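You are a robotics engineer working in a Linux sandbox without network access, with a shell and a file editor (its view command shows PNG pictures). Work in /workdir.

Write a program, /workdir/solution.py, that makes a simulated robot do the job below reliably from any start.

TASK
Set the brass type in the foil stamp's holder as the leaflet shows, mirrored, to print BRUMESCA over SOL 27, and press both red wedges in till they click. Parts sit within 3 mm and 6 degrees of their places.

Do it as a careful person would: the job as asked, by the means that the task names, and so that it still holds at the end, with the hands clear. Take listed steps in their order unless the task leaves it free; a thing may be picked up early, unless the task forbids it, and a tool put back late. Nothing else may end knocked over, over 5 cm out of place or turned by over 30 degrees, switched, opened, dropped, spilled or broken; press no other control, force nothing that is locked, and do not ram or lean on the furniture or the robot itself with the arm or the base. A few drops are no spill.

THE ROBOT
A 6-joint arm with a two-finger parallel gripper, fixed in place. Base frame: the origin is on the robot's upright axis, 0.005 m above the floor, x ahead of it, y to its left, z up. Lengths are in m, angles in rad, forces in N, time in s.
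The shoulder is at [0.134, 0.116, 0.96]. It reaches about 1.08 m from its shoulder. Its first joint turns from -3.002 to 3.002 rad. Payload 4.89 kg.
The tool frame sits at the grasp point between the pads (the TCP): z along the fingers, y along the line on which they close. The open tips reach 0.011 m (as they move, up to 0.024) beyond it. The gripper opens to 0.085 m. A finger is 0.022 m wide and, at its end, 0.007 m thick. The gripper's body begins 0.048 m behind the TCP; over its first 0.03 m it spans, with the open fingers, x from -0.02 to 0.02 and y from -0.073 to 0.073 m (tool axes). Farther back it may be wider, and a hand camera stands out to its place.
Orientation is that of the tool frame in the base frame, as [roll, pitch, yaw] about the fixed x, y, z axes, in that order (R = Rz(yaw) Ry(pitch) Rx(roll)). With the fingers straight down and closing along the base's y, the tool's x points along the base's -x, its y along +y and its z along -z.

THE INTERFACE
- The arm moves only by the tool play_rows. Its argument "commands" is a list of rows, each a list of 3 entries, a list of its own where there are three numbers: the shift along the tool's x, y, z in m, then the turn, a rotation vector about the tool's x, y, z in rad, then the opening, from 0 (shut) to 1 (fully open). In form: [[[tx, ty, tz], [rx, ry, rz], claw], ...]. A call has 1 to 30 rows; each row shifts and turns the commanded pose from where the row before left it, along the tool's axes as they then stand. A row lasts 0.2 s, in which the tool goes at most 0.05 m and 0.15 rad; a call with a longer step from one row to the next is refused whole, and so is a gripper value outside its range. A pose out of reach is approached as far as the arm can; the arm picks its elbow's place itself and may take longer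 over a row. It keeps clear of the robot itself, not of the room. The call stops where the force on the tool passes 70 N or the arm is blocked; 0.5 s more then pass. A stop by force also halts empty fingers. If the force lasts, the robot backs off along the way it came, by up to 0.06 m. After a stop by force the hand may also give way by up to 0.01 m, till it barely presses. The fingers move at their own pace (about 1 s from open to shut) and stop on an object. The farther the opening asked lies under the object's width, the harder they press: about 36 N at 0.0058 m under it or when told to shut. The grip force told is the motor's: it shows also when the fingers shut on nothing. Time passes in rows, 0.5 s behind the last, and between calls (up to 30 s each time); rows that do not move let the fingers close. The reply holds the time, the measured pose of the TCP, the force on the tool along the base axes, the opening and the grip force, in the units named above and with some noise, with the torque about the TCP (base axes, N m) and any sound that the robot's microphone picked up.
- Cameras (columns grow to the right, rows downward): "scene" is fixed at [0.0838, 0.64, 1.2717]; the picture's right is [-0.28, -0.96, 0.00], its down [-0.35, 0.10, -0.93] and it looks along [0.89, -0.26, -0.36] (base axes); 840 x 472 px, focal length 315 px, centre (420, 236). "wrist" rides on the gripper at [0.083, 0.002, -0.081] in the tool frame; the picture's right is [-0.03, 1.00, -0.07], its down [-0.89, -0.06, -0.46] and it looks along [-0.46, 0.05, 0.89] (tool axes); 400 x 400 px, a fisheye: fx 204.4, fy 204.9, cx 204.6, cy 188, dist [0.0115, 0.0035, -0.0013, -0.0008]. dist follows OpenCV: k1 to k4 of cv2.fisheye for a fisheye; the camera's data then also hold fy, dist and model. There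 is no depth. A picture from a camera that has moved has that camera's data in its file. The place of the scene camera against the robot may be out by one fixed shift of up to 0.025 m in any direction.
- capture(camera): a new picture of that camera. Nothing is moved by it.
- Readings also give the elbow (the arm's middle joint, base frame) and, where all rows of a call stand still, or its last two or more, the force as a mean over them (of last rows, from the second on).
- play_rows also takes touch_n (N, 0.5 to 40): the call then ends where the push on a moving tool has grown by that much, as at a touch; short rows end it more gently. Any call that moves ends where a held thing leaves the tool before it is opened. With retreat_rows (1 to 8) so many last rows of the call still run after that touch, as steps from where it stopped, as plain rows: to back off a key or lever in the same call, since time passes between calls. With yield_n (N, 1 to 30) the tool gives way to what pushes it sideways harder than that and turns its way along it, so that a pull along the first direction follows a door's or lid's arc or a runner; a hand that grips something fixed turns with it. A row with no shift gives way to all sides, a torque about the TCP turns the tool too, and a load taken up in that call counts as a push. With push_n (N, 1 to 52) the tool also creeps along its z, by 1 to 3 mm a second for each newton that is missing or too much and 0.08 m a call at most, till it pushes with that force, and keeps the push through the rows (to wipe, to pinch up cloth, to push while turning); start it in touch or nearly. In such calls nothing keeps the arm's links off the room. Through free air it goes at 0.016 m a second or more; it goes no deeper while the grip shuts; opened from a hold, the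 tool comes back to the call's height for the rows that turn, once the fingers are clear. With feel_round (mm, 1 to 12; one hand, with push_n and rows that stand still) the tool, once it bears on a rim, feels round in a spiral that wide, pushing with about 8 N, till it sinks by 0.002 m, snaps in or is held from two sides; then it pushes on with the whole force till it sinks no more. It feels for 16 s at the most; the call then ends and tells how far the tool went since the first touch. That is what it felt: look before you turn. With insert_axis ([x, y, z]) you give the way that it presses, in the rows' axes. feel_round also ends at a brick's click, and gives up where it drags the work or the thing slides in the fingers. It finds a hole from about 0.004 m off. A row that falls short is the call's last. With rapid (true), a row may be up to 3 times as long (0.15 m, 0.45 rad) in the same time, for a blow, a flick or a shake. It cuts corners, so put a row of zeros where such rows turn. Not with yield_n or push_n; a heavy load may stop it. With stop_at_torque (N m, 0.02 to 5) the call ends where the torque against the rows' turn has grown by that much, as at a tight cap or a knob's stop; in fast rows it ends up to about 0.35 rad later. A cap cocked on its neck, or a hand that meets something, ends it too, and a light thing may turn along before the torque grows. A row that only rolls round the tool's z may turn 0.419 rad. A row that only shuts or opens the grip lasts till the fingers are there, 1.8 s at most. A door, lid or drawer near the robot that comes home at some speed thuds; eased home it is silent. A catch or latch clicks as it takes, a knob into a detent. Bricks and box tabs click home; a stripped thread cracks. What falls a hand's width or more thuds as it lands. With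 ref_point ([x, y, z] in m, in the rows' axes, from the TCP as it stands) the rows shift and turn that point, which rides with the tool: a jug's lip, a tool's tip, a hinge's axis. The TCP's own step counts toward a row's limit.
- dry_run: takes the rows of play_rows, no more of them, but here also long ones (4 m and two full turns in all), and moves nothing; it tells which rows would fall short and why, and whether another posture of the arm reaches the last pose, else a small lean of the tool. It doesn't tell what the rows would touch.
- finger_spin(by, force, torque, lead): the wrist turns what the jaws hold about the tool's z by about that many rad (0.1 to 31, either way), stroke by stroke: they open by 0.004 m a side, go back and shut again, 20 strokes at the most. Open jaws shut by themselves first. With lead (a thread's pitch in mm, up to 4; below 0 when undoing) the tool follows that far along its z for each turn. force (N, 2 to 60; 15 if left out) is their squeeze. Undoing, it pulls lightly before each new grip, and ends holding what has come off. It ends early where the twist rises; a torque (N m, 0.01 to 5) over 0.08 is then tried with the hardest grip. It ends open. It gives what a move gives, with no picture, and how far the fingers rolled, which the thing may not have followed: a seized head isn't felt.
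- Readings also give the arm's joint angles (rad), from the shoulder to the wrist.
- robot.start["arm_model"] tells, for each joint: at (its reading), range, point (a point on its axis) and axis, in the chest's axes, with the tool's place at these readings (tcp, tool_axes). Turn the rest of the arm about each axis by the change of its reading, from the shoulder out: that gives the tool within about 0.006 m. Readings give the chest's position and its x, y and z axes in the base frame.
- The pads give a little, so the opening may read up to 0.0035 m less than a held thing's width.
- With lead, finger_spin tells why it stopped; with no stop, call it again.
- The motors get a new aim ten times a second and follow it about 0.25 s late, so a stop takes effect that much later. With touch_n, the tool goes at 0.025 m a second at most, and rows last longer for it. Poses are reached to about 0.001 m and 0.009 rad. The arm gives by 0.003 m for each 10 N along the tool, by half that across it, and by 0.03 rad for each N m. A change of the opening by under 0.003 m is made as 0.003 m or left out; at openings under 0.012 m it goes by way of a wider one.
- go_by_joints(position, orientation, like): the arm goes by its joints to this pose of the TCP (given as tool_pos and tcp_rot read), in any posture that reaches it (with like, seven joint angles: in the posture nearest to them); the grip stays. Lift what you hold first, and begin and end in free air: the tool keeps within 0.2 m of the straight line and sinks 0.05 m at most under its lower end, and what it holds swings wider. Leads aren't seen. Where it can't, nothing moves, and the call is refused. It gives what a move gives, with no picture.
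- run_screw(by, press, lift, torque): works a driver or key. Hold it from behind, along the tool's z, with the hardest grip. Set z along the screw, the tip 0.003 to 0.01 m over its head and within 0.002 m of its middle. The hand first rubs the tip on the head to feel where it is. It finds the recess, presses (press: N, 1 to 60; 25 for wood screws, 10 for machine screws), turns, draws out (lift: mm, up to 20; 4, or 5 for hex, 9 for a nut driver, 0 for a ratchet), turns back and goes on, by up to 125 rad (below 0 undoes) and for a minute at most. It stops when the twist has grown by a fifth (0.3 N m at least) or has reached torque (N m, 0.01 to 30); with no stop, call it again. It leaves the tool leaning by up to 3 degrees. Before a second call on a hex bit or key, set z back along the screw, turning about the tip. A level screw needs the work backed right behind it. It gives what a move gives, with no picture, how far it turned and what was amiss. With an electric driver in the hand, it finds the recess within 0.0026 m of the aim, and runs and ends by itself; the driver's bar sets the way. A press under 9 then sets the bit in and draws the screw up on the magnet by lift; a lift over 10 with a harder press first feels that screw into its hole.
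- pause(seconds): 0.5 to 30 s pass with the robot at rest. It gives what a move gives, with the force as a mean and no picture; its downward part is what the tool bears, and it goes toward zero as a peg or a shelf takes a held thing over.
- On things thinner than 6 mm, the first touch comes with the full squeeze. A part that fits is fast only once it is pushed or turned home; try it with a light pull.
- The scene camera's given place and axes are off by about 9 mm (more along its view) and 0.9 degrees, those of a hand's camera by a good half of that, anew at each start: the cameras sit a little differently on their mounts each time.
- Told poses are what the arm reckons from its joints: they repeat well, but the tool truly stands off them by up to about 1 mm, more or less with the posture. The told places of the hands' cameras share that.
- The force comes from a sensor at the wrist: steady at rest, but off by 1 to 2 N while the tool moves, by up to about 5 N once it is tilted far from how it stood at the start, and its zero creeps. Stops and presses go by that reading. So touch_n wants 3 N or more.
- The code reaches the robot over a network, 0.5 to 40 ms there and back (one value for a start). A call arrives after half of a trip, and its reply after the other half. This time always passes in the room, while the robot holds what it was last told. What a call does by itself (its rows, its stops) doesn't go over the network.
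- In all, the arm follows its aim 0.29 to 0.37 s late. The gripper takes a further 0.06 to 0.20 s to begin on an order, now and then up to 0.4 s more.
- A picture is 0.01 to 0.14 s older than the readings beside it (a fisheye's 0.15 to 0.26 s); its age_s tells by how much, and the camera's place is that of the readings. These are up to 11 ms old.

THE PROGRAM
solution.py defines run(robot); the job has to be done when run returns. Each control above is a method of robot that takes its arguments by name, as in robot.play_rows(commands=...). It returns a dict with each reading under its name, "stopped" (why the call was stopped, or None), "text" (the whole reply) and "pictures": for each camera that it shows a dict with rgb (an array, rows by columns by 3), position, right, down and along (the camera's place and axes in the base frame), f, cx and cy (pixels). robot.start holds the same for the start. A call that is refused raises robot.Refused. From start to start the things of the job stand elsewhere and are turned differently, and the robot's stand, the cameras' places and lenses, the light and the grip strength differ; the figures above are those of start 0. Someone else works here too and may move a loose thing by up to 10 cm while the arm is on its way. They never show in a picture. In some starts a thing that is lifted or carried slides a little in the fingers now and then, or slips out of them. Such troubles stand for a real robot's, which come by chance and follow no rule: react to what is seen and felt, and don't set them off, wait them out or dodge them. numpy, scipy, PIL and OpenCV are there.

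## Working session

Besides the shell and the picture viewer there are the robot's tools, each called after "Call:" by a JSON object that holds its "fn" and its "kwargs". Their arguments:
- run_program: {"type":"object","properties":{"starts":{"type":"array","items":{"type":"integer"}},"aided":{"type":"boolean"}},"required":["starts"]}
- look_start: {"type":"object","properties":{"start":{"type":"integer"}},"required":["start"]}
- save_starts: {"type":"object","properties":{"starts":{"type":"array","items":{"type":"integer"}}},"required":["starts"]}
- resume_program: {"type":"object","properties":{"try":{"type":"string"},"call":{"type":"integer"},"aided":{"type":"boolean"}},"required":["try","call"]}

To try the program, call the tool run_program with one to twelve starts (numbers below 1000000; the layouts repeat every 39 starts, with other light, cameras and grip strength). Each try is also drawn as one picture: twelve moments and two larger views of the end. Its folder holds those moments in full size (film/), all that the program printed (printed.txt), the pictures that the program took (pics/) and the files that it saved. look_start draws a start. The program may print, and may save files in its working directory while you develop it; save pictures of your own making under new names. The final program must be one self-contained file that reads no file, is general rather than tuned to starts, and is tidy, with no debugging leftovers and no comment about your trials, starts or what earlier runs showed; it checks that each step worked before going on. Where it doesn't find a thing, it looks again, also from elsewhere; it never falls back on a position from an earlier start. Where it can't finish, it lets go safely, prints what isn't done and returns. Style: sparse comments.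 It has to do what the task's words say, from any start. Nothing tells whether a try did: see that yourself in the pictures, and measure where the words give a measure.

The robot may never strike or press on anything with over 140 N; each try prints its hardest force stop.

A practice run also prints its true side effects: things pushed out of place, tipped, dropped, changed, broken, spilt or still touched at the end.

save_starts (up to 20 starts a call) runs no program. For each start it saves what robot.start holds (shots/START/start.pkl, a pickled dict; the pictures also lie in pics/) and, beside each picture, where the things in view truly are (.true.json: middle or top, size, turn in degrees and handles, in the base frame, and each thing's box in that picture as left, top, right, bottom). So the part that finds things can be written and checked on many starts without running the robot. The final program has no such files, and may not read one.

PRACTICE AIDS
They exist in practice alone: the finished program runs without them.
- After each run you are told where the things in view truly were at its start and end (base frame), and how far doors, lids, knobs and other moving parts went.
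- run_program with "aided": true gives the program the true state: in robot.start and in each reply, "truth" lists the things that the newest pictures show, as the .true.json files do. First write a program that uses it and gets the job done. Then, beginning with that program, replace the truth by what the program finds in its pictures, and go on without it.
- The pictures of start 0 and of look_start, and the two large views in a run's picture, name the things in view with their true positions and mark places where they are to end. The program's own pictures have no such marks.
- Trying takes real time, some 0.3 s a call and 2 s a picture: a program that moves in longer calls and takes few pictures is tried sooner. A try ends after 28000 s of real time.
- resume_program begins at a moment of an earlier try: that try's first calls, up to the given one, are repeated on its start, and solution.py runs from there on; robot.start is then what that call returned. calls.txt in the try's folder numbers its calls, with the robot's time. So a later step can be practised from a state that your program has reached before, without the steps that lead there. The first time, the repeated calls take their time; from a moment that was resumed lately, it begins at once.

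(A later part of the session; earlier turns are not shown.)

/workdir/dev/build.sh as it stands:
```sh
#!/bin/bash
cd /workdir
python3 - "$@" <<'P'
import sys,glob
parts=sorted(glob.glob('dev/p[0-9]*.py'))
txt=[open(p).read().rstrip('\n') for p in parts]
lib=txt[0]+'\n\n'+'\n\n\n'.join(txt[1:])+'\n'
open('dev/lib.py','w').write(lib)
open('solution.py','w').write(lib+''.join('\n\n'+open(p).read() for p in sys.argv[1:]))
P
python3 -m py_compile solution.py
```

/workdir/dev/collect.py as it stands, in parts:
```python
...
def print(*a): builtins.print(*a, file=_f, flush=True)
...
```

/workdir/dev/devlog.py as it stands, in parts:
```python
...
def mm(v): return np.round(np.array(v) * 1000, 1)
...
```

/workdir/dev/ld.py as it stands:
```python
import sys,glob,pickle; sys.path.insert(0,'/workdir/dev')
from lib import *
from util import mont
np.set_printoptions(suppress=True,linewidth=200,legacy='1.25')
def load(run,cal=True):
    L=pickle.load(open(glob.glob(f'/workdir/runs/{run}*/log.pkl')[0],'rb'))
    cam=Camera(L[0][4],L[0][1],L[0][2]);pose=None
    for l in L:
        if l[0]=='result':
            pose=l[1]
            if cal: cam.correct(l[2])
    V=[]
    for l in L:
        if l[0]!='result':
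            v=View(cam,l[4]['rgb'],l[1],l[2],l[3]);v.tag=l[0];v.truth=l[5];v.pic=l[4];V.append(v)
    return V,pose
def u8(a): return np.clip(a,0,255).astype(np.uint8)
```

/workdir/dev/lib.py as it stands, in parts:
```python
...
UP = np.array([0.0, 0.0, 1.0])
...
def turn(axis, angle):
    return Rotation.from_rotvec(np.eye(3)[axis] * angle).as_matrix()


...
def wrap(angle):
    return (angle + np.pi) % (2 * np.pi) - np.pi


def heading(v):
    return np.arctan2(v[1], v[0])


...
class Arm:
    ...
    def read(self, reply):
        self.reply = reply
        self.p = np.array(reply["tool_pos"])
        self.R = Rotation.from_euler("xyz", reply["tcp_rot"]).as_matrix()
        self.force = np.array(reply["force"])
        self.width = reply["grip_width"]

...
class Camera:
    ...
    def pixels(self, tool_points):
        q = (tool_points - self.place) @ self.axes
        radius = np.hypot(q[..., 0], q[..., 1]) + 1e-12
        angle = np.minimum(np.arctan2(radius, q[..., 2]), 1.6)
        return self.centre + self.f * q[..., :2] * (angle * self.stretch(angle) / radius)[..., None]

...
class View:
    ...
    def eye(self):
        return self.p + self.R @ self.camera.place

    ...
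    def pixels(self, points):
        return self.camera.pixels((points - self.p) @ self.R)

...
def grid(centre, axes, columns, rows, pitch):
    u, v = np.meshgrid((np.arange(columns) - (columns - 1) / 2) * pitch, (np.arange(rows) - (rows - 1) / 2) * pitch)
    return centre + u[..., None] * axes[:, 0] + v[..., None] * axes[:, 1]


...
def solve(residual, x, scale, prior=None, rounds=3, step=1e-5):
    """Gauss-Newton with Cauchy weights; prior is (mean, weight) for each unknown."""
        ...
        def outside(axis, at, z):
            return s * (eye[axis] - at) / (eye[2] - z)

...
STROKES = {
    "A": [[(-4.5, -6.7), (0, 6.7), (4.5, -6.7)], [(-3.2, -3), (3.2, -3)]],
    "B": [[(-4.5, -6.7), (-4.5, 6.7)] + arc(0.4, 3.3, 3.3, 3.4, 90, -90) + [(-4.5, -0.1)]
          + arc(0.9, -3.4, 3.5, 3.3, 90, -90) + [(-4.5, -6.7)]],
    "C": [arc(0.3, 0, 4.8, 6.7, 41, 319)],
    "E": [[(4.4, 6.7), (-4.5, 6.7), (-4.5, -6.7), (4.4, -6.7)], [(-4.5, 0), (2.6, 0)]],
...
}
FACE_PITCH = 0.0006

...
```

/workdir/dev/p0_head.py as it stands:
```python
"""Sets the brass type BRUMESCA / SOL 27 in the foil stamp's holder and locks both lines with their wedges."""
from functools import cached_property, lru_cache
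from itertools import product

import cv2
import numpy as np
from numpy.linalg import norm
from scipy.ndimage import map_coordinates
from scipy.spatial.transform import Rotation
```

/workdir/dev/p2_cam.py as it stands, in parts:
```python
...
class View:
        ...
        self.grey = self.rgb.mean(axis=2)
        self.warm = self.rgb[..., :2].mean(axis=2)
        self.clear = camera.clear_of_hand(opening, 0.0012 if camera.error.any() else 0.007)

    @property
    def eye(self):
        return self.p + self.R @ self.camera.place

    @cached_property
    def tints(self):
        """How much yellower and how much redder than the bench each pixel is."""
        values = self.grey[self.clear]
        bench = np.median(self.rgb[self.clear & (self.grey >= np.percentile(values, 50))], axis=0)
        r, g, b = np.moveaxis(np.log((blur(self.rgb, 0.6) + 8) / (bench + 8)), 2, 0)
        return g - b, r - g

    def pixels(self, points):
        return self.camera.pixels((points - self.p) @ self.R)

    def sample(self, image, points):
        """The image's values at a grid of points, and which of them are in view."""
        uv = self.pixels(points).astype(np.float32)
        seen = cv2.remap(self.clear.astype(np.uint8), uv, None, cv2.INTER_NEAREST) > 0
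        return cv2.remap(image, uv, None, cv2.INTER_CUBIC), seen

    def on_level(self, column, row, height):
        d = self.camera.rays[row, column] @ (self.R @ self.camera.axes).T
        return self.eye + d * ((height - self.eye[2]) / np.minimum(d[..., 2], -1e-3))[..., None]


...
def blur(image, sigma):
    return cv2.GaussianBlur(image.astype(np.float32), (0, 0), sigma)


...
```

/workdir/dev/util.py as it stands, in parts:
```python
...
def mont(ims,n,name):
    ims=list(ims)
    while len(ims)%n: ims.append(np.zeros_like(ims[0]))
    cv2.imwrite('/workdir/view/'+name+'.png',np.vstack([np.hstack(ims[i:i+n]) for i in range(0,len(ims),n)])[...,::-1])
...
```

```bash
cd /workdir && head -95 runs/009_start0/notes.txt | cut -c1-600; grep -E "true|miss|^slide|^floor" runs/009_start0/notes.txt | tail -24
```

```text
9
hover loc [-146.3   36.8   78.4] err [-0.1  0.3 -0.6] [ 1.1  1.7 -0.2] F [-0.1  0.   0. ] w 32.0 0.2 
letter b slug [(0.8, 'B', array([-0.2, -0.8,  0. ]), -179.8), (0.71, 'B', array([-0.3, -0. ,  0. ]), -0.2)]
down loc [-145.9   35.6   34.9] err [-0.  -0.  -1.1] [ 1.1  1.7 -0.2] F [-0.4  0.3  0.3] w 32.0 0.1 
   miss [0.1 0.1 0.8]
grip loc [-145.9   35.6   35. ] err [-0. -0. -1.] [ 1.1  1.7 -0.2] F [-0.3  0.3  0.1] w 20.0 36.0 
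time_s: 51.3
tool_pos: [0.6577, 0.5025, 0.7694]
tcp_rot: [-3.142, 0.002, -1.379]
force: [-0.1, 0.4, 0.1]
mean force: [-0.18, 0.33, 0.36]
moment: [-0.04, -0.01, 0.0]
grip_width: 0.02
grip_force: 36.0
joint angles: [0.525, 0.915, 0.0, 1.215, 2.131, 1.569, -1.236]
elbow: [0.3481, 0.1749, 1.2188]
joints allow a turn about the tool's z of: [4.189, -1.745]
chest position: [-0.0, 0.0, 0.9598]
chest axes: [[1.0, 0.0, 0.0], [0.0, 1.0, 0.0], [0.0, 0.0, 1.0]] ['stopped', 'text', 'time_s', 'tool_pos', 'tcp_rot', 'force', 'mean force', 'moment', 'grip_width', 'grip_force', 'joint angles', 'elbow', "joints allow a turn about the tool's z of", 'chest position', 'chest axes', 'truth', 'pictures']
lift loc [-146.    35.7   84.8] err [-0.2  0.  -1.2] [ 0.3  2.5 -0.2] F [-0.4  0.1 -1.1] w 20.0 36.0 
over loc [54.4 26.9 84.2] err [ 0.1 -0.1 -0.8] [ 1.6 -0.  -7. ] F [-1.1  0.1 -0.3] w 20.0 36.3 
  holder [0.6 0.2 0. ] 2.5 0.9
low loc [54.4 26.8 59.8] err [ 0.1 -0.2 -1.2] [ 1.6 -0.  -7. ] F [-0.3 -0.1 -0.4] w 20.0 35.7 
  holder [1.1 0.2 0. ] 2.4 0.9
low2 loc [55.4 27.3 59.6] err [ 0.2 -0.2 -0.6] [ 1.6 -0.  -7. ] F [-0.3  0.2 -0.2] w 20.0 35.5 
in loc [55.5 27.2 51.7] err [ 0.2 -0.3 -0.5] [ 1.6 -0.  -7. ] F [-0.7  0.3 -0.4] w 20.0 35.9 
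  side loc [55.3 27.6 51.6] err [ 0.1 -0.9 -0.6] [ 0.4 -0.  -7. ] F [-0.2 -2.3 -0.2] w 20.0 35.7 
  side loc [55.3 27.7 51.6] err [ 0.  -1.8 -0.6] [-1.6 -2.  -7. ] F [ 0.2 -3.7  0. ] w 20.0 36.4 
  side loc [55.3 28.1 51.8] err [ 0.  -2.5 -0.4] [-6.6  2.  -7. ] F [-0.8 -6.6  1.1] w 20.0 35.2 
  side loc [55.3 28.2 51.7] err [ 0.1 -3.3 -0.5] [-10.6   0.   -7. ] F [-0.9 -9.3  1.5] w 20.0 36.3 
  back loc [55.2 27.8 51.6] err [-0.   0.3 -0.6] [ 0.6 -0.  -7. ] F [-0.7 -1.6  0.4] w 20.0 35.6 
  side loc [55.6 27.  51.2] err [ 0.4  0.5 -1. ] [ 1.6 -0.  -7. ] F [-0.3 -0.1 -0.2] w 20.0 36.2 
  side loc [54.9 26.7 52.2] err [-0.4  1.2 -0. ] [ 5.6 -0.  -5. ] F [-0.3  2.3  0. ] w 20.0 35.5 
  side loc [54.8 26.6 52.2] err [-0.4  2.  -0. ] [ 9.6 -2.  -2. ] F [-0.6  5.2 -1.3] w 20.0 35.9 
  side loc [54.8 26.4 52.3] err [-0.4  2.9  0.1] [11.6 -0.  -0. ] F [-0.8  7.6 -1.7] w 20.0 35.5 
  back loc [55.5 27.6 52.1] err [ 0.2  0.1 -0.1] [ 0.6 -2.  -4. ] F [-0.4  0.2 -0.5] w 20.0 35.6 
floor loc [55.5 27.9 47. ] err [ 0.3  0.3 -0. ] [ 0.6 -2.  -4. ] F [-0.3  0.1  0.1] w 20.0 35.3 stopped in row 6: the force on
up loc [55.6 27.6 48.1] err [ 0.4  0.  -0.4] [ 0.6 -2.  -4. ] F [ 0.3 -0.3 -0.4] w 20.0 35.8 
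slide loc [61.1 27.7 47.6] err [ 0.   0.1 -0.9] [ 0.6 -2.  -4. ] F [-2.  -0.1 -0.7] w 20.0 36.0 stopped in row 7: the force on
open loc [61.  27.6 48.3] err [-0.1  0.1 -0.2] [ 0.6 -2.  -4. ] F [-0.9 -0.3 -0.3] w 28.1 0.1 
  true [66.4 27.7 24.6] 0.1 0
hover loc [ 156.  -189.1   78.4] err [-0.2 -0.6 -0.6] [ 2.7 -3.1 -0.1] F [-0.3  0.3 -0.2] w 32.0 0.0 
letter r slug [(0.83, 'R', array([-1.5,  0.7,  0. ]), -1.3), (0.65, 'P', array([-1.5,  0.7,  0. ]), 0.1)]
down loc [ 153.4 -189.    34.2] err [-1.4 -0.5 -1.8] [ 3.4 -1.2  1.9] F [-0.  -0.1  0.6] w 32.0 0.0 
   miss [ 1.1 -0.6  1.5]
grip loc [ 153.4 -189.    34.3] err [-1.4 -0.5 -1.7] [ 3.4 -1.2 -7.1] F [-0.3 -0.7  0.5] w 20.0 36.3 
lift loc [ 153.4 -189.    85.1] err [-1.3 -0.5 -0.9] [ 3.4 -1.2 -7.1] F [ 0.1 -0.3 -0.8] w 20.0 36.2 
over loc [37.8 27.  84.7] err [-0.3 -0.  -0.3] [ 5.6 -0.  -5. ] F [-0.3  0.3 -0.4] w 20.0 35.6 
  holder [1. 0. 0.] 2.0 0.86
low loc [37.7 26.9 60.4] err [-0.4 -0.1 -0.6] [ 5.6 -0.  -5. ] F [-0.6  0.1 -0.1] w 20.0 35.8 
  holder [ 1.   0.3 -0. ] 3.3 0.75
low2 loc [39.3 27.3 59. ] err [-0.1 -0.2 -0.6] [ 5.6 -0.  -5. ] F [-0.   0.2 -0.3] w 20.0 35.7 
in loc [39.4 27.4 51.2] err [-0.  -0.1 -0.4] [ 5.6 -0.  -5. ] F [-0.7 -0.9 -0.3] w 20.0 36.5 
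  side loc [39.3 27.6 51.7] err [-0.2 -0.9  0.1] [-1.6 -2.  -5. ] F [ 0.4 -3.   0.1] w 20.0 35.6 
  side loc [39.2 27.7 51.7] err [-0.2 -1.8  0.1] [-5.6 -1.  -5. ] F [ 0.2 -5.9  0.2] w 20.0 35.4 
  side loc [39.4 27.8 51.6] err [-0.1 -2.7 -0. ] [-7.6  1.  -5. ] F [-2.1 -7.7  0.5] w 20.0 35.9 
  side loc [39.5 27.9 51.6] err [ 0.  -3.7 -0. ] [-10.6   2.   -5. ] F [ -1.9 -10.4   0.9] w 20.0 35.9 
  back loc [39.3 27.5 51.5] err [-0.1  0.  -0.1] [ 0.6 -0.  -6. ] F [-0.3 -1.4 -0.9] w 20.0 35.7 
  side loc [39.6 26.6 51.3] err [ 0.1  0.1 -0.3] [ 1.6 -0.  -6. ] F [ 0.2  0.6 -0.4] w 20.0 35.9 
  side loc [39.1 26.6 52.1] err [-0.4  1.1  0.5] [ 5.6 -0.  -5. ] F [-0.9  3.3 -0.2] w 20.0 36.0 
  side loc [39.2 26.5 52.1] err [-0.3  2.   0.5] [ 8.6 -0.  -3. ] F [-0.9  5.7 -0.7] w 20.0 35.9 
  side loc [39.1 26.3 52.2] err [-0.4  2.8  0.6] [13.6 -2.  -2. ] F [ 1.1 10.  -1.4] w 20.0 35.5 
  back loc [39.5 27.2 51.5] err [ 0.1 -0.3 -0.1] [ 1.6 -0.  -6. ] F [-0.1  0.1 -0.5] w 20.0 36.0 
floor loc [39.7 27.5 46.4] err [ 0.2  0.  -0. ] [ 1.6 -0.  -6. ] F [-0.7  0.4  0.4] w 20.0 35.1 stopped in row 6: the force on
up loc [39.3 27.7 47.5] err [-0.1  0.2 -0.4] [ 1.6 -0.  -6. ] F [-0.   0.6 -0.4] w 20.0 35.9 
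slide loc [45.2 27.5 47.8] err [ 0.   0.  -0.1] [ 1.6 -0.  -6. ] F [-1.3  0.2 -1.1] w 20.0 35.4 stopped in row 7: the force on
open loc [45.2 27.5 47.9] err [ 0.  0. -0.] [ 1.6 -0.  -6. ] F [-0.7  0.3 -0.6] w 28.1 0.1 
  true [49.7 27.3 24.6] 0.1 0
hover loc [ 294.5 -147.    79.5] err [-0.4 -0.6  0.5] [ 1.1  3.4 -3.6] F [-0.5  0.4  0.3] w 32.0 0.2 
letter u slug [(0.76, 'U', array([-0.8,  1.1,  0. ]), -2.1), (0.69, '7', array([-6.4,  3.1,  0. ]), -16.9)]
down loc [ 293.4 -146.7   36.4] err [-0.5 -1.   0.9] [ 0.5  1.5 -1.6] F [-0.3 -0.1  0.6] w 32.0 0.1 
   miss [ 0.7  0.  -0.7]
grip loc [ 293.3 -146.7   36.5] err [-0.6 -0.9  1. ] [ 0.5  1.5 -1.6] F [-0.4 -0.1  0.5] w 20.0 36.0 
lift loc [ 293.  -146.9   87. ] err [-0.9 -1.2  1.5] [ 0.5  1.5 -1.6] F [-0.   0.4 -1.2] w 20.0 35.9 
over loc [22.2 26.4 85.8] err [ 0.3 -0.6  0.8] [-1.6  0.  -7.6] F [ 0.6 -0.1 -0.6] w 20.0 35.5 
  holder [-0.2  0.2 -0. ] -8.3 0.82
low loc [22.5 26.4 62.3] err [ 0.6 -0.6  1.3] [-1.6  0.  -5.6] F [-0.2  0.2 -0.3] w 20.0 35.7 
  holder [ 0.1 -0.4 -0. ] 1.5 0.77
low2 loc [22.1 27.6 58.9] err [0.7 0.3 1.2] [-1.6  0.  -5.6] F [-0.1  0.4 -0.3] w 20.0 35.4 
in loc [21.6 27.3 51.2] err [ 0.2 -0.   1.5] [-1.6  0.  -5.6] F [-0.5 -0.2 -0.4] w 20.0 36.1 
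floor loc [21.5 26.9 48.6] err [ 0.1 -0.4 -0. ] [-1.6  0.  -5.6] F [ 0.2 -0.1  0.3] w 20.0 35.6 stopped in row 6: the force on
up loc [21.5 27.2 49.9] err [ 0.1 -0.1 -0.2] [-1.6  0.  -5.6] F [ 0.1 -0.5  0. ] w 20.0 35.7 
slide loc [26.9 26.9 49.3] err [ 0.  -0.4 -0.8] [-1.6  0.  -5.6] F [-1.6  0.6 -0.4] w 20.0 35.1 stopped in row 7: the force on
open loc [27.  26.8 50.4] err [ 0.1 -0.5  0.3] [-1.6  0.  -5.6] F [-0.9  0.  -0.2] w 28.1 0.1 
  true [33.9 27.5 24.6] 0.1 0
hover loc [ -3.6 -79.5  79.1] err [-0.1 -0.2  0.1] [-2.9 -2.9 -0.5] F [-0.1  0.4  0. ] w 32.0 0.0 
letter e slug [(0.75, 'E', array([-1.4,  0.2,  0. ]), -1.0), (0.58, 'L', array([ 4.6, -0.1,  0. ]), -179.7)]
down loc [ -4.6 -79.6  35.6] err [ 0.   0.2 -0.1] [-1.9 -3.2 -1.5] F [-0.4  0.2  0.3] w 32.0 0.1 
   miss [-0.3 -0.   0.1]
grip loc [ -4.6 -79.6  35.7] err [0.  0.2 0. ] [-1.9 -3.2 -1.5] F [-0.4  0.2  0.5] w 20.0 36.5 
lift loc [ -4.6 -79.9  85.8] err [-0.  -0.1  0.1] [-1.9 -3.2 -1.5] F [-0.3 -0.1 -0.8] w 20.0 35.5 
over loc [ 6.  26.3 85.8] err [ 0.3 -0.7  0.8] [ 5.6  2.  -2. ] F [-0.1 -0.4 -0.6] w 20.0 35.4 
  holder [0.1 0.1 0. ] 2.4 0.77
low loc [ 6.  26.5 61.8] err [ 0.3 -0.5  0.8] [ 2.6  2.  -4. ] F [-0.6  0.1 -0.9] w 20.0 35.5 
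  holder [ 0.   0.3 -0. ] 1.8 0.7
floor loc [21.5 26.9 48.6] err [ 0.1 -0.4 -0. ] [-1.6  0.  -5.6] F [ 0.2 -0.1  0.3] w 20.0 35.6 stopped in row 6: the force on
slide loc [26.9 26.9 49.3] err [ 0.  -0.4 -0.8] [-1.6  0.  -5.6] F [-1.6  0.6 -0.4] w 20.0 35.1 stopped in row 7: the force on
  true [33.9 27.5 24.6] 0.1 0
   miss [-0.3 -0.   0.1]
floor loc [ 5.6 27.4 47.7] err [ 0.2 -0.4 -0. ] [ 2.6  2.  -4. ] F [-0.1  0.2  0.1] w 20.0 36.1 stopped in row 6: the force on
slide loc [12.4 27.  48.7] err [-0.  -0.8 -0.5] [ 2.6  2.  -4. ] F [-1.4  0.1 -0.4] w 20.0 35.7 stopped in row 7: the force on
  true [18.7 26.8 24.6] 0.1 0
   miss [-0.7  0.5  0.6]
floor loc [-10.7  27.2  46.9] err [ 0.1  0.1 -0. ] [-0.4 -2.  -5. ] F [-0.3  0.3  0.5] w 20.0 35.8 stopped in row 6: the force on
slide loc [-4.8 27.2 47.8] err [ 0.   0.2 -0.6] [-0.4  0.  -4. ] F [-1.8  0.2 -0.5] w 20.0 36.1 stopped in row 7: the force on
  true [ 2.3 27.8 24.6] 0.1 0
  true [300.4 110.1  12.6] 147.1 0
   miss [-0.2  0.7 -0.2]
floor loc [-26.7  27.3  47.8] err [ 0.2  0.3 -0. ] [-3.6  0.  -9. ] F [0.2 0.  1.1] w 20.0 35.9 stopped in row 6: the force on
slide loc [-20.   27.4  49.1] err [ 0.   0.5 -0.2] [-3.6  6.  -7. ] F [-0.8 -0.3 -0.5] w 20.0 36.0 stopped in row 7: the force on
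  true [-14.4  27.4  24.6] 0.1 0
   miss [ 0.  -0.4 -0.5]
floor loc [-44.2  27.1  48.5] err [-0.5 -0.  -0. ] [ 1.6  2.  -9. ] F [0.  0.1 0.7] w 20.0 36.1 stopped in row 5: the force on
slide loc [-35.8  27.   49.8] err [-0.  -0.  -0.2] [ 1.6  2.  -9. ] F [-1.7 -0.3 -1. ] w 20.0 35.8 stopped in row 7: the force on
  true [-30.2  27.6  24.6] 0.1 0
   miss [-0.1  0.9  0. ]
floor loc [-59.6  26.9  47.6] err [-0.9 -0.2 -0. ] [-1.6 -2.  -7. ] F [-0.7 -0.1  1.1] w 20.0 36.1 stopped in row 6: the force on
slide loc [-51.9  27.   48.6] err [-0.  -0.  -0.5] [-1.6  4.  -5. ] F [-1.5  0.3  0. ] w 20.0 35.7 stopped in row 7: the force on
  true [-46.   27.8  24.6] 0.1 0
```

```bash
cd /workdir && cat > /tmp/a.py <<'E'
from ld import *
V,pose=load('009_start0')
V=V[12:]
def crop(v,z=5,w=40,c=None):
    u,r=np.round(v.camera.pixels(np.array([0,0,0.025]) if c is None else c)).astype(int)
    return cv2.resize(u8(v.rgb)[r-w:r+w,u-w:u+w],None,fx=z,fy=z,interpolation=cv2.INTER_CUBIC)
ims=[]
for k in (0,1,3):
    ims+= [crop(V[6*k],c=np.array([0,0,0.05])),crop(V[6*k+1]),crop(V[6*k+3]),crop(V[6*k+5],c=np.array([0,0,0.05]))]
mont(ims,4,'a')
E
./py /tmp/a.py
```

```text
(no output)
```

View /workdir/view/a.png

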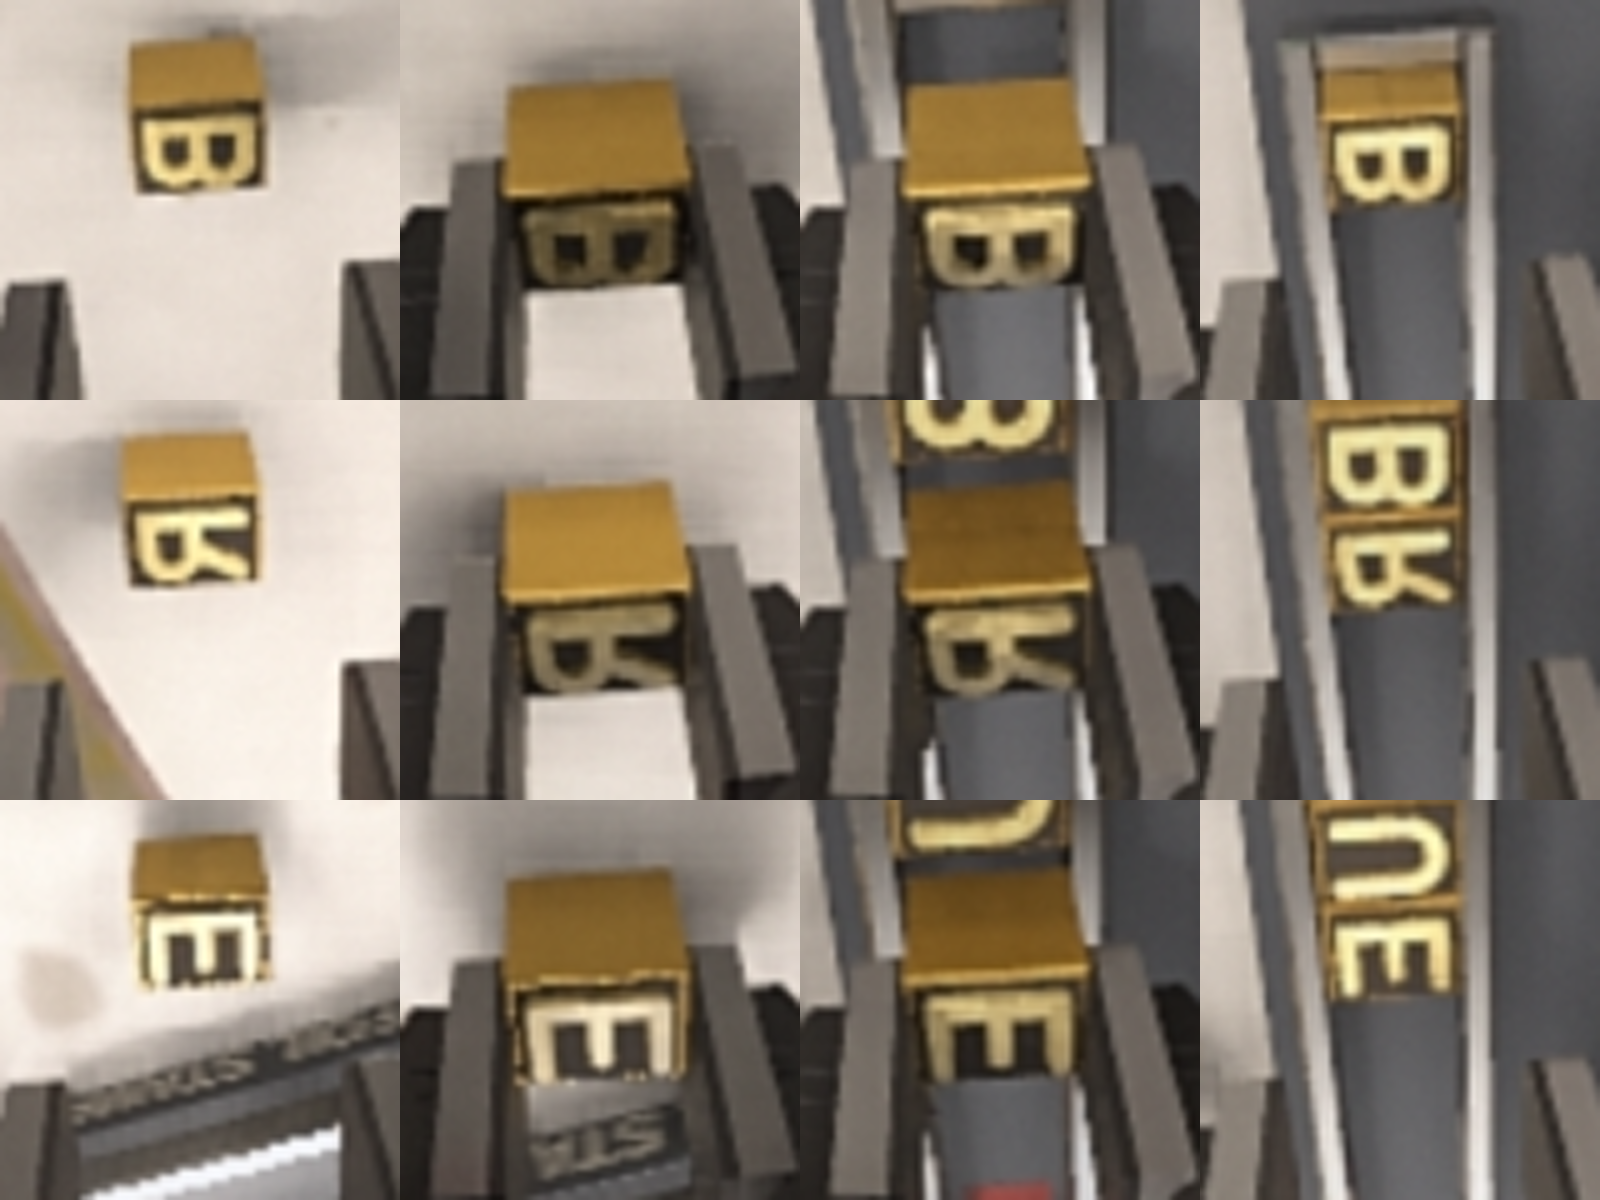

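```bash
cd /workdir && python3 - <<'E'
s=open('dev/p4_type.py').read()
s=s[:s.index('FACE_PITCH =')]+'''FACE_PITCH, FACE_SIZE = 0.0006, 43
RELIEF, STROKE_WIDTH = 1.2, 2.7


def unit(values):
    values = values - values.mean()
    return values / (norm(values) + 1e-6)


def face_area(yaw):
    q = grid(np.zeros(3), turn(2, -yaw), FACE_SIZE, FACE_SIZE, FACE_PITCH)
    return (abs(q[..., 0]) < 0.008) & (abs(q[..., 1]) < 0.01)


def face_pattern(sort, yaw, slope, softness):
    """A face with its raised letter, seen from the grid's x side at a slope and blurred by softness mm."""
    n, scale = 4 * FACE_SIZE, 0.004 / FACE_PITCH
    image = np.full((n, n), 150, np.uint8)

    def drawn(points, height=0.0):
        xy = (np.array(points) * [-1, 1]) @ turn(2, yaw)[:2, :2].T - [height * slope, 0]
        return np.int32(np.round((xy * scale + (n - 1) / 2) * 16))

    cv2.fillPoly(image, [drawn([(-7.3, -9.2), (7.3, -9.2), (7.3, 9.2), (-7.3, 9.2)])], 0, shift=4)
    for height, shade in ((0, 190), (RELIEF, 255)):
        cv2.polylines(image, [drawn(s, height) for s in STROKES[sort]], False, shade, round(STROKE_WIDTH * scale), shift=4)
    image = cv2.resize(image.astype(np.float32), (FACE_SIZE, FACE_SIZE), interpolation=cv2.INTER_AREA)
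    sigma = softness * scale / 4
    return cv2.GaussianBlur(image, (0, 0), sigma * np.hypot(1, slope), sigmaY=sigma)


@lru_cache(maxsize=None)
def face_bank(slope, softness):
    yaws = np.radians(np.arange(0, 360, 10))
    areas = np.array([face_area(yaw).ravel() for yaw in yaws])
    patterns = np.zeros((len(STROKES),) + areas.shape, np.float32)
    for (i, sort), (j, yaw) in product(enumerate(STROKES), enumerate(yaws)):
        patterns[i, j, areas[j]] = unit(face_pattern(sort, yaw, slope, softness).ravel()[areas[j]])
    return yaws, areas.astype(np.float32), patterns


def sight_on(view, point, normal):
    """Axes on a face with x towards the camera, the slope of the line of sight, and the blur there in mm."""
    d = view.eye - point
    y = np.cross(normal, d) + 1e-9
    axes = np.column_stack([np.cross(y, normal), y, normal * norm(y)]) / norm(y)
    return axes, min(norm(y) / max(d @ normal, 1e-3), 2.0), SOFT * norm(d)


def fit_face(view, sort, middle, R):
    """Shifts and turns a face in its plane till it matches best: correlation, middle and axes."""
    axes, slope, softness = sight_on(view, middle, R[:, 2])
    yaw = heading(R[:, 0] @ axes)

    def sample(x):
        return view.sample(view.warm, grid(middle + axes[:, :2] @ x[:2], axes @ turn(2, 100 * x[2]),
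                                           FACE_SIZE, FACE_SIZE, FACE_PITCH))

    area = face_area(yaw)
    seen = sample(np.zeros(3))[1] & area
    if seen.sum() < 0.6 * area.sum():
        return 0.0, middle, R
    pattern = unit(face_pattern(sort, yaw, slope, softness)[seen])
    x = solve(lambda x: unit(sample(x)[0][seen]) - pattern, np.zeros(3), 1.0, rounds=4, step=1e-4)
    return float(unit(sample(x)[0][seen]) @ pattern), middle + axes[:, :2] @ x[:2], axes @ turn(2, yaw + 100 * x[2])


def read_face(view, near, normal=UP, shifts=8):
    """The likeliest readings of a face around a point, best first: correlation, middle, axes and sort."""
    axes, slope, softness = sight_on(view, near, normal)
    n, half = FACE_SIZE + 2 * shifts, FACE_SIZE // 2
    points = grid(near, axes, n, n, FACE_PITCH)
    image = view.sample(view.warm, points)[0]
    windows = np.lib.stride_tricks.sliding_window_view(image - image.mean(), (FACE_SIZE, FACE_SIZE))
    windows = windows.reshape(-1, FACE_SIZE ** 2).T
    yaws, areas, patterns = face_bank(min(round(slope / 0.4), 3) * 0.4, 0.5 if softness < 0.7 else 0.9)
    count = areas.sum(axis=1)[:, None]
    spread = np.sqrt(np.maximum(areas @ windows ** 2 - (areas @ windows) ** 2 / count, 0) + 16 * count)
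    scores = (patterns.reshape(-1, FACE_SIZE ** 2) @ windows).reshape(len(STROKES), len(yaws), -1) / spread
    peaks = scores.max(axis=2)
    peaks[(peaks < np.roll(peaks, 1, axis=1)) | (peaks < np.roll(peaks, -1, axis=1))] = 0
    middles, sorts = points[half:-half, half:-half].reshape(-1, 3), list(STROKES)
    readings = [(*fit_face(view, sorts[i], middles[scores[i, j].argmax()], axes @ turn(2, yaws[j])), sorts[i])
                for i, j in zip(*np.unravel_index(np.argsort(-peaks, axis=None)[:4], peaks.shape))]
    return sorted(readings, key=lambda r: -r[0])
SOFT=3.6
'''
open('dev/p4_type.py','w').write(s)
E
dev/build.sh; cat dev/glyphs0.py | head -12
cat > /tmp/a.py <<'E'
from ld import *
import lib
RUNS=['007_start9','007_start5','008_start8','008_start2','008_start6','008_start3','008_start0']
def code(n):
    w=n.split()
    return w[1].upper() if w[0]=='letter' else {'two':'2','seven':'7','four':'4'}.get(w[1])
D=[]
for run in RUNS:
    V,pose=load(run)
    for v in V:
        if v.tag in('close','calib'):
            for t in v.truth:
                s=code(t['name'])
                if not s: continue
                c=np.array([*t['centre'][:2],pose[2]+0.024]);d=v.eye-c
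                if norm(d)<0.2 and norm(d[:2])/d[2]<1.1 and v.sample(v.warm,grid(c,np.eye(3),5,5,0.006))[1].all(): D.append((v,s,c,np.radians(t['yaw'])))
print(len(D));D=D[::2]
for rel,w,soft in [(0,2.7,3.6),(0.6,2.7,3.6),(0.9,2.7,3.6),(1.2,2.7,3.6),(1.5,2.7,3.6),(1.0,2.4,3.6),(1.0,2.55,3.6),(1.0,2.85,3.6),(1.0,2.7,2.8),(1.0,2.7,4.4)]:
    lib.RELIEF,lib.STROKE_WIDTH,lib.SOFT=rel,w,soft
    o=[]
    for v,s,c,yaw in D:
        q,m,R=fit_face(v,s,c,turn(2,yaw));ax,sl,_=sight_on(v,c,UP)
        o.append((q,sl,(m-c)@ax[:,0]*1000))
    o=np.array(o)
    print(rel,w,soft,[o[(o[:,1]>a)&(o[:,1]<b),0].mean().round(3) for a,b in((0,.4),(.4,.8),(.8,1.2))],np.polyfit(o[:,1],o[:,2],1).round(2))
E
./py /tmp/a.py
```

```text
from ld import *
RUNS=['007_start9','007_start5','008_start8','008_start2','008_start6','008_start3','008_start0']
def code(n):
    w=n.split()
    return {'two':'2','seven':'7','four':'4'}.get(w[1],w[1].upper()) if len(w)==3 else (' ' if w[0]=='blank' else 'W')
if __name__=='__main__':
    S={};P=0.0002
    for r in RUNS:
        V,pose=load(r);T=pose[2]
        for v in V:
            for t in v.truth:
                if 'leaflet' in t['name']: lf=t
366
0 2.7 3.6 [0.945, 0.879, 0.781] [0.27 0.33]
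0.6 2.7 3.6 [0.946, 0.9, 0.823] [0.61 0.3 ]
0.9 2.7 3.6 [0.946, 0.907, 0.838] [0.76 0.3 ]
1.2 2.7 3.6 [0.945, 0.912, 0.851] [0.88 0.3 ]
1.5 2.7 3.6 [0.943, 0.914, 0.86] [0.99 0.31]
1.0 2.4 3.6 [0.954, 0.918, 0.85] [0.82 0.3 ]
1.0 2.55 3.6 [0.945, 0.909, 0.842] [0.8 0.3]
1.0 2.85 3.6 [0.924, 0.89, 0.829] [0.79 0.29]
1.0 2.7 2.8 [0.942, 0.907, 0.838] [0.81 0.3 ]
1.0 2.7 4.4 [0.943, 0.907, 0.841] [0.79 0.3 ]
```

```bash
cd /workdir && sed -i 's/^for rel,w,soft in .*/for rel,w,soft in [(1.5,2.4,3.6),(1.5,2.1,3.6),(2,2.4,3.6),(2,2.1,3.6),(2.5,2.1,3.6),(2.5,2.4,3.6),(2,1.8,3.6),(2,2.4,3.0)]:/; s/pose\[2\]+0.024/pose[2]+0.0225/' /tmp/a.py && ./py /tmp/a.py; grep -h touch runs/00[78]*/notes.txt
```

```text
374
1.5 2.4 3.6 [0.965, 0.935, 0.904] [0.02 0.09]
1.5 2.1 3.6 [0.957, 0.934, 0.906] [0.02 0.08]
2 2.4 3.6 [0.965, 0.94, 0.912] [0.22 0.1 ]
2 2.1 3.6 [0.96, 0.944, 0.919] [0.23 0.09]
2.5 2.1 3.6 [0.961, 0.944, 0.912] [0.4  0.11]
2.5 2.4 3.6 [0.964, 0.936, 0.901] [0.38 0.12]
2 1.8 3.6 [0.942, 0.939, 0.92] [0.24 0.09]
2 2.4 3.0 [0.964, 0.939, 0.912] [0.23 0.09]
touch 0.7344 [-0.5  0.   0.9] true 0.735
touch 0.7332000000000001 [-0.3 -0.8  0.8] true 0.745
touch 0.7339 [ 0.1 -0.1  0.6] true 0.733
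touch 0.7438 [-0.5  0.   0.1] true 0.744
touch 0.7476 [-0.2  0.4  0.6] true 0.749
touch 0.7447 [ 0.7 -0.1  0.3] true 0.744
```

```bash
cd /workdir && sed -i 's/^RELIEF, STROKE_WIDTH = .*/RELIEF, STROKE_WIDTH = 1.7, 2.35/; /^SOFT=3.6/d; s/SOFT \* norm(d)/3.6 * norm(d)/' dev/p4_type.py && python3 - <<'E'
s=open('/workdir/dev/p2_cam.py').read()
a=s.index('    @cached_property\n    def tints'); b=s.index('    def pixels(self, points):')
s=s[:a]+'''    @cached_property
    def masks(self):
        """Where the picture shows brass and where red, at twice its size."""
        values = self.grey[self.clear]
        bench = np.median(self.rgb[self.clear & (self.grey >= np.percentile(values, 60))], axis=0)
        rgb = cv2.resize(blur(self.rgb, 0.6), None, fx=2, fy=2, interpolation=cv2.INTER_LINEAR)
        r, g, b = np.moveaxis(np.log((rgb + 12) / (bench + 12)), 2, 0)
        red = (r - g > 0.36) & (r - g > 1.5 * (g - b))
        brass = (g - b > 0.24) & (r - b > 0.33) & ~red
        brass = cv2.morphologyEx(brass.astype(np.uint8), cv2.MORPH_CLOSE, np.ones((5, 5)))
        return {"brass": binary_fill_holes(brass).astype(np.uint8), "red": binary_fill_holes(red).astype(np.uint8)}

    @cached_property
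    def depths(self):
        """How many pixels each place lies inside a patch of each colour; negative outside."""
        def inside(mask):
            return np.maximum(cv2.distanceTransform(mask, cv2.DIST_L2, 5) - 0.5, 0).clip(max=200) / 2
        return {colour: cv2.resize(inside(mask) - inside(1 - mask), None, fx=0.5, fy=0.5, interpolation=cv2.INTER_AREA)
                for colour, mask in self.masks.items()}

'''+s[b:]
open('/workdir/dev/p2_cam.py','w').write(s)
s=open('/workdir/dev/p0_head.py').read().replace('import map_coordinates','import binary_fill_holes, map_coordinates')
open('/workdir/dev/p0_head.py','w').write(s)
E
cat > dev/p5_solid.py <<'E'
# A part's frame: at its middle, x along the line of type, y towards the letter's top, z out of the face or head.
BLANK, WEDGE = "blank", "wedge"
FIELD = 0.0105


def colour_of(sort):
    return "red" if sort == WEDGE else "brass"


@lru_cache(maxsize=None)
def corners(sort):
    profile = {WEDGE: [(0.008, 0.0105), (0.0065, -0.0045), (0.00475, -0.0105)],
               BLANK: [(0.008, 0.009), (0.008, -0.009)]}.get(sort, [(0.008, FIELD), (0.008, -0.012)])
    return np.array([(side * x, y, z) for x, z in profile for side in (-1, 1) for y in (-0.01, 0.01)])


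def rest_height(sort, R):
    return -(corners(sort) @ R[2]).min()


def attitudes(sort):
    if sort == WEDGE:
        return [turn(1, np.pi / 2 - 0.1), np.eye(3), turn(0, np.pi / 2), turn(0, np.pi)]
    return [np.eye(3), turn(1, np.pi / 2), turn(0, np.pi / 2)]


def outline(view, sort, p, R):
    uv = view.pixels(p + corners(sort) @ R.T)
    middle = uv.mean(axis=0)
    a = uv[cv2.convexHull(uv.astype(np.float32), returnPoints=False).ravel()] - middle
    normals = (np.roll(a, -1, axis=0) - a)[:, ::-1] * [1, -1]
    angles = np.linspace(0, 2 * np.pi, 48, endpoint=False)
    spokes = np.column_stack([np.cos(angles), np.sin(angles)])
    return middle + spokes / (spokes @ normals.T / (np.sum(normals * a, axis=1) + 1e-12)).max(axis=1)[:, None]


def outline_errors(views, sort, p, R):
    """How far inside its colour's patch each visible point of a part's outline lies, in pixels."""
    errors, seen = [], []
    for view in views:
        at = outline(view, sort, p, R).T[::-1]
        errors.append(map_coordinates(view.depths[colour_of(sort)], at, order=1))
        seen.append(map_coordinates(view.clear, at, order=0))
    return np.concatenate(errors), np.concatenate(seen)


def fit_solid(views, sort, place, x):
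    """Fits the part posed by place(x) to its outlines: misfit in pixels, middle and axes."""
    seen = outline_errors(views, sort, *place(x))[1]
    if seen.sum() < 16:
        return (np.inf, *place(x))

    def residual(x):
        return outline_errors(views, sort, *place(x[:-1]))[0][seen] - x[-1]

    x = np.append(x, 0.0)
    for scale in (2.0, 0.7):
        x = solve(residual, x, scale, (x * np.append(np.ones(len(x) - 1), 0), np.full(len(x), 5.0)), 2, 1e-4)
    return (float(np.mean(np.minimum(abs(residual(x)), 2.5))), *place(x[:-1]))


def find_solid(views, sort, near, ground):
    """The ways in which a part may be resting near a point, best first."""
    fits = []
    for attitude in attitudes(sort):
        def place(x):
            return np.array([x[0], x[1], ground + rest_height(sort, attitude)]), turn(2, x[2]) @ attitude

        middle = fit_solid(views, sort, place, [*near[:2], 0])[1]
        starts = [[*middle[:2], yaw] for yaw in np.radians(np.arange(0, 360, 12))]
        cost = np.array([np.mean(np.minimum(abs(np.multiply(*outline_errors(views, sort, *place(x)))), 3)) for x in starts])
        cost[(cost > np.roll(cost, 1)) | (cost > np.roll(cost, -1))] += 10
        fits += [fit_solid(views, sort, place, starts[i]) for i in np.argsort(cost)[:4]]
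    return sorted(fits, key=lambda fit: fit[0])
E
dev/build.sh
cat > /tmp/b.py <<'E'
from ld import *
import time
RUNS=['007_start9','007_start5','008_start8','008_start2','008_start6','008_start3','008_start0']
ims=[]
for run in RUNS:
    V,pose=load(run)
    th={}
    for v in V[-12:]:
        for t in v.truth:
            if 'wedge' in t['name'] or 'blank' in t['name']: th[tuple(t['centre'])]=t
    for t in th.values():
        c=np.array(t['centre']);s=WEDGE if 'wedge' in t['name'] else BLANK
        W=[v for v in V if norm(v.eye-c)<0.2 and v.sample(v.warm,grid(c,np.eye(3),5,5,0.007))[1].all()]
        W=sorted(W,key=lambda v:norm(v.eye-c))[:3]
        if not W: continue
        t0=time.time();F=find_solid(W,s,c+[0.003,-0.002,0],pose[2])
        b=F[0]
        alt=[f for f in F if (f[2][:,2]@b[2][:,2]<0.9 if s==WEDGE else abs(np.diag(f[2].T@b[2])).min()<0.9)][0]
        print(run,s,len(W),'mis',round(b[0],2),round(alt[0],2),'d',((b[1]-c)*1000).round(1),'yaw',round(np.degrees(wrap(2*(heading(b[2][:,1])-np.pi/2-np.radians(t['yaw'])))/2),1),'zz',b[2][2,2].round(2),'alt',(alt[2].T@b[2]).diagonal().round(1),round(time.time()-t0,2))
        for v in (W+W+W)[:3]:
            u,r=np.round(v.pixels(c)).astype(int);z=4;w=22
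            im=cv2.warpAffine(u8(v.rgb),np.float32([[z,0,(w-u)*z],[0,z,(w-r)*z]]),(2*w*z,2*w*z),flags=cv2.INTER_CUBIC)
            for q in outline(v,s,*b[1:]): cv2.circle(im,tuple(np.int32(np.round((q-[u-w,r-w])*z))),1,(0,0,255),-1)
            ims.append(im)
mont(ims,9,'a')
E
./py /tmp/b.py
```

```text
007_start9 blank 3 mis 0.5 0.66 d [-0.2  0.1 -0.2] yaw -0.5 zz 1.0 alt [1. 0. 0.] 0.33
007_start9 wedge 3 mis 0.76 0.8 d [-1.  -0.3 -1.3] yaw 0.4 zz 0.1 alt [1. 0. 0.] 0.33
007_start5 blank 3 mis 0.74 0.77 d [-0.2  0.1 -0. ] yaw 1.1 zz 1.0 alt [1. 0. 0.] 0.31
007_start5 wedge 3 mis 0.66 0.69 d [ 0.2  2.1 -1.1] yaw -0.8 zz 0.1 alt [ 1.  -0.1 -0.1] 0.37
007_start5 wedge 3 mis 0.8 0.86 d [ 0.5  0.7 -1.1] yaw -89.3 zz 0.1 alt [1.  0.1 0.1] 0.37
008_start8 blank 3 mis 0.74 0.82 d [ 0.5 -0.5  0.7] yaw -0.2 zz 1.0 alt [1. 0. 0.] 0.35
008_start8 wedge 3 mis 0.53 0.62 d [ 0.1  1.2 -0.4] yaw -88.6 zz 0.1 alt [ 1.  -0.1 -0. ] 0.39
008_start8 wedge 3 mis 0.67 0.77 d [-0.7  0.3 -0.4] yaw -0.4 zz 0.1 alt [1. 0. 0.] 0.39
008_start2 blank 3 mis 0.74 0.85 d [ 0.5 -0.3  0.9] yaw -1.2 zz 1.0 alt [1. 0. 0.] 0.35
008_start2 wedge 3 mis 0.87 1.13 d [ 0.6 -0.9 -0.2] yaw -0.4 zz 0.1 alt [ 1. -0. -0.] 0.41
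008_start2 wedge 2 mis 0.58 0.66 d [ 0.9 -0.7 -0.2] yaw 87.8 zz 0.1 alt [ 1. -0. -0.] 0.28
008_start6 blank 3 mis 0.82 0.99 d [ 0.2 -0.1 -1.4] yaw 1.1 zz 1.0 alt [1. 0. 0.] 0.33
008_start6 wedge 2 mis 0.89 1.08 d [-0.4  0.  -1.5] yaw 0.7 zz 0.1 alt [ 1. -0. -0.] 0.27
008_start6 wedge 2 mis 0.57 0.57 d [ 4.  -0.1 -1.5] yaw 89.9 zz 0.1 alt [ 1. -0. -0.] 0.27
008_start3 blank 3 mis 0.92 1.01 d [-0.1  0.5  0.8] yaw -0.6 zz 0.0 alt [1. 0. 0.] 0.32
008_start3 wedge 3 mis 1.3 1.36 d [ 0.5 -0.  -1.3] yaw 2.8 zz 0.1 alt [ 0.  -0.  -0.1] 0.37
008_start3 wedge 3 mis 1.04 1.16 d [ 0.1  2.2 -1.3] yaw -88.6 zz 0.1 alt [ 1.  -0.1 -0. ] 0.38
008_start0 blank 3 mis 0.38 0.38 d [-0.1  0.3 -1.6] yaw 0.8 zz 0.0 alt [0. 1. 0.] 0.32
008_start0 wedge 3 mis 0.93 0.94 d [-1.5  0.1 -1.7] yaw -89.0 zz 0.1 alt [ 1. -0. -0.] 0.37
008_start0 wedge 3 mis 0.57 0.63 d [-0.9  2.1 -1.7] yaw -3.1 zz 0.1 alt [1.  0.1 0.1] 0.28
```

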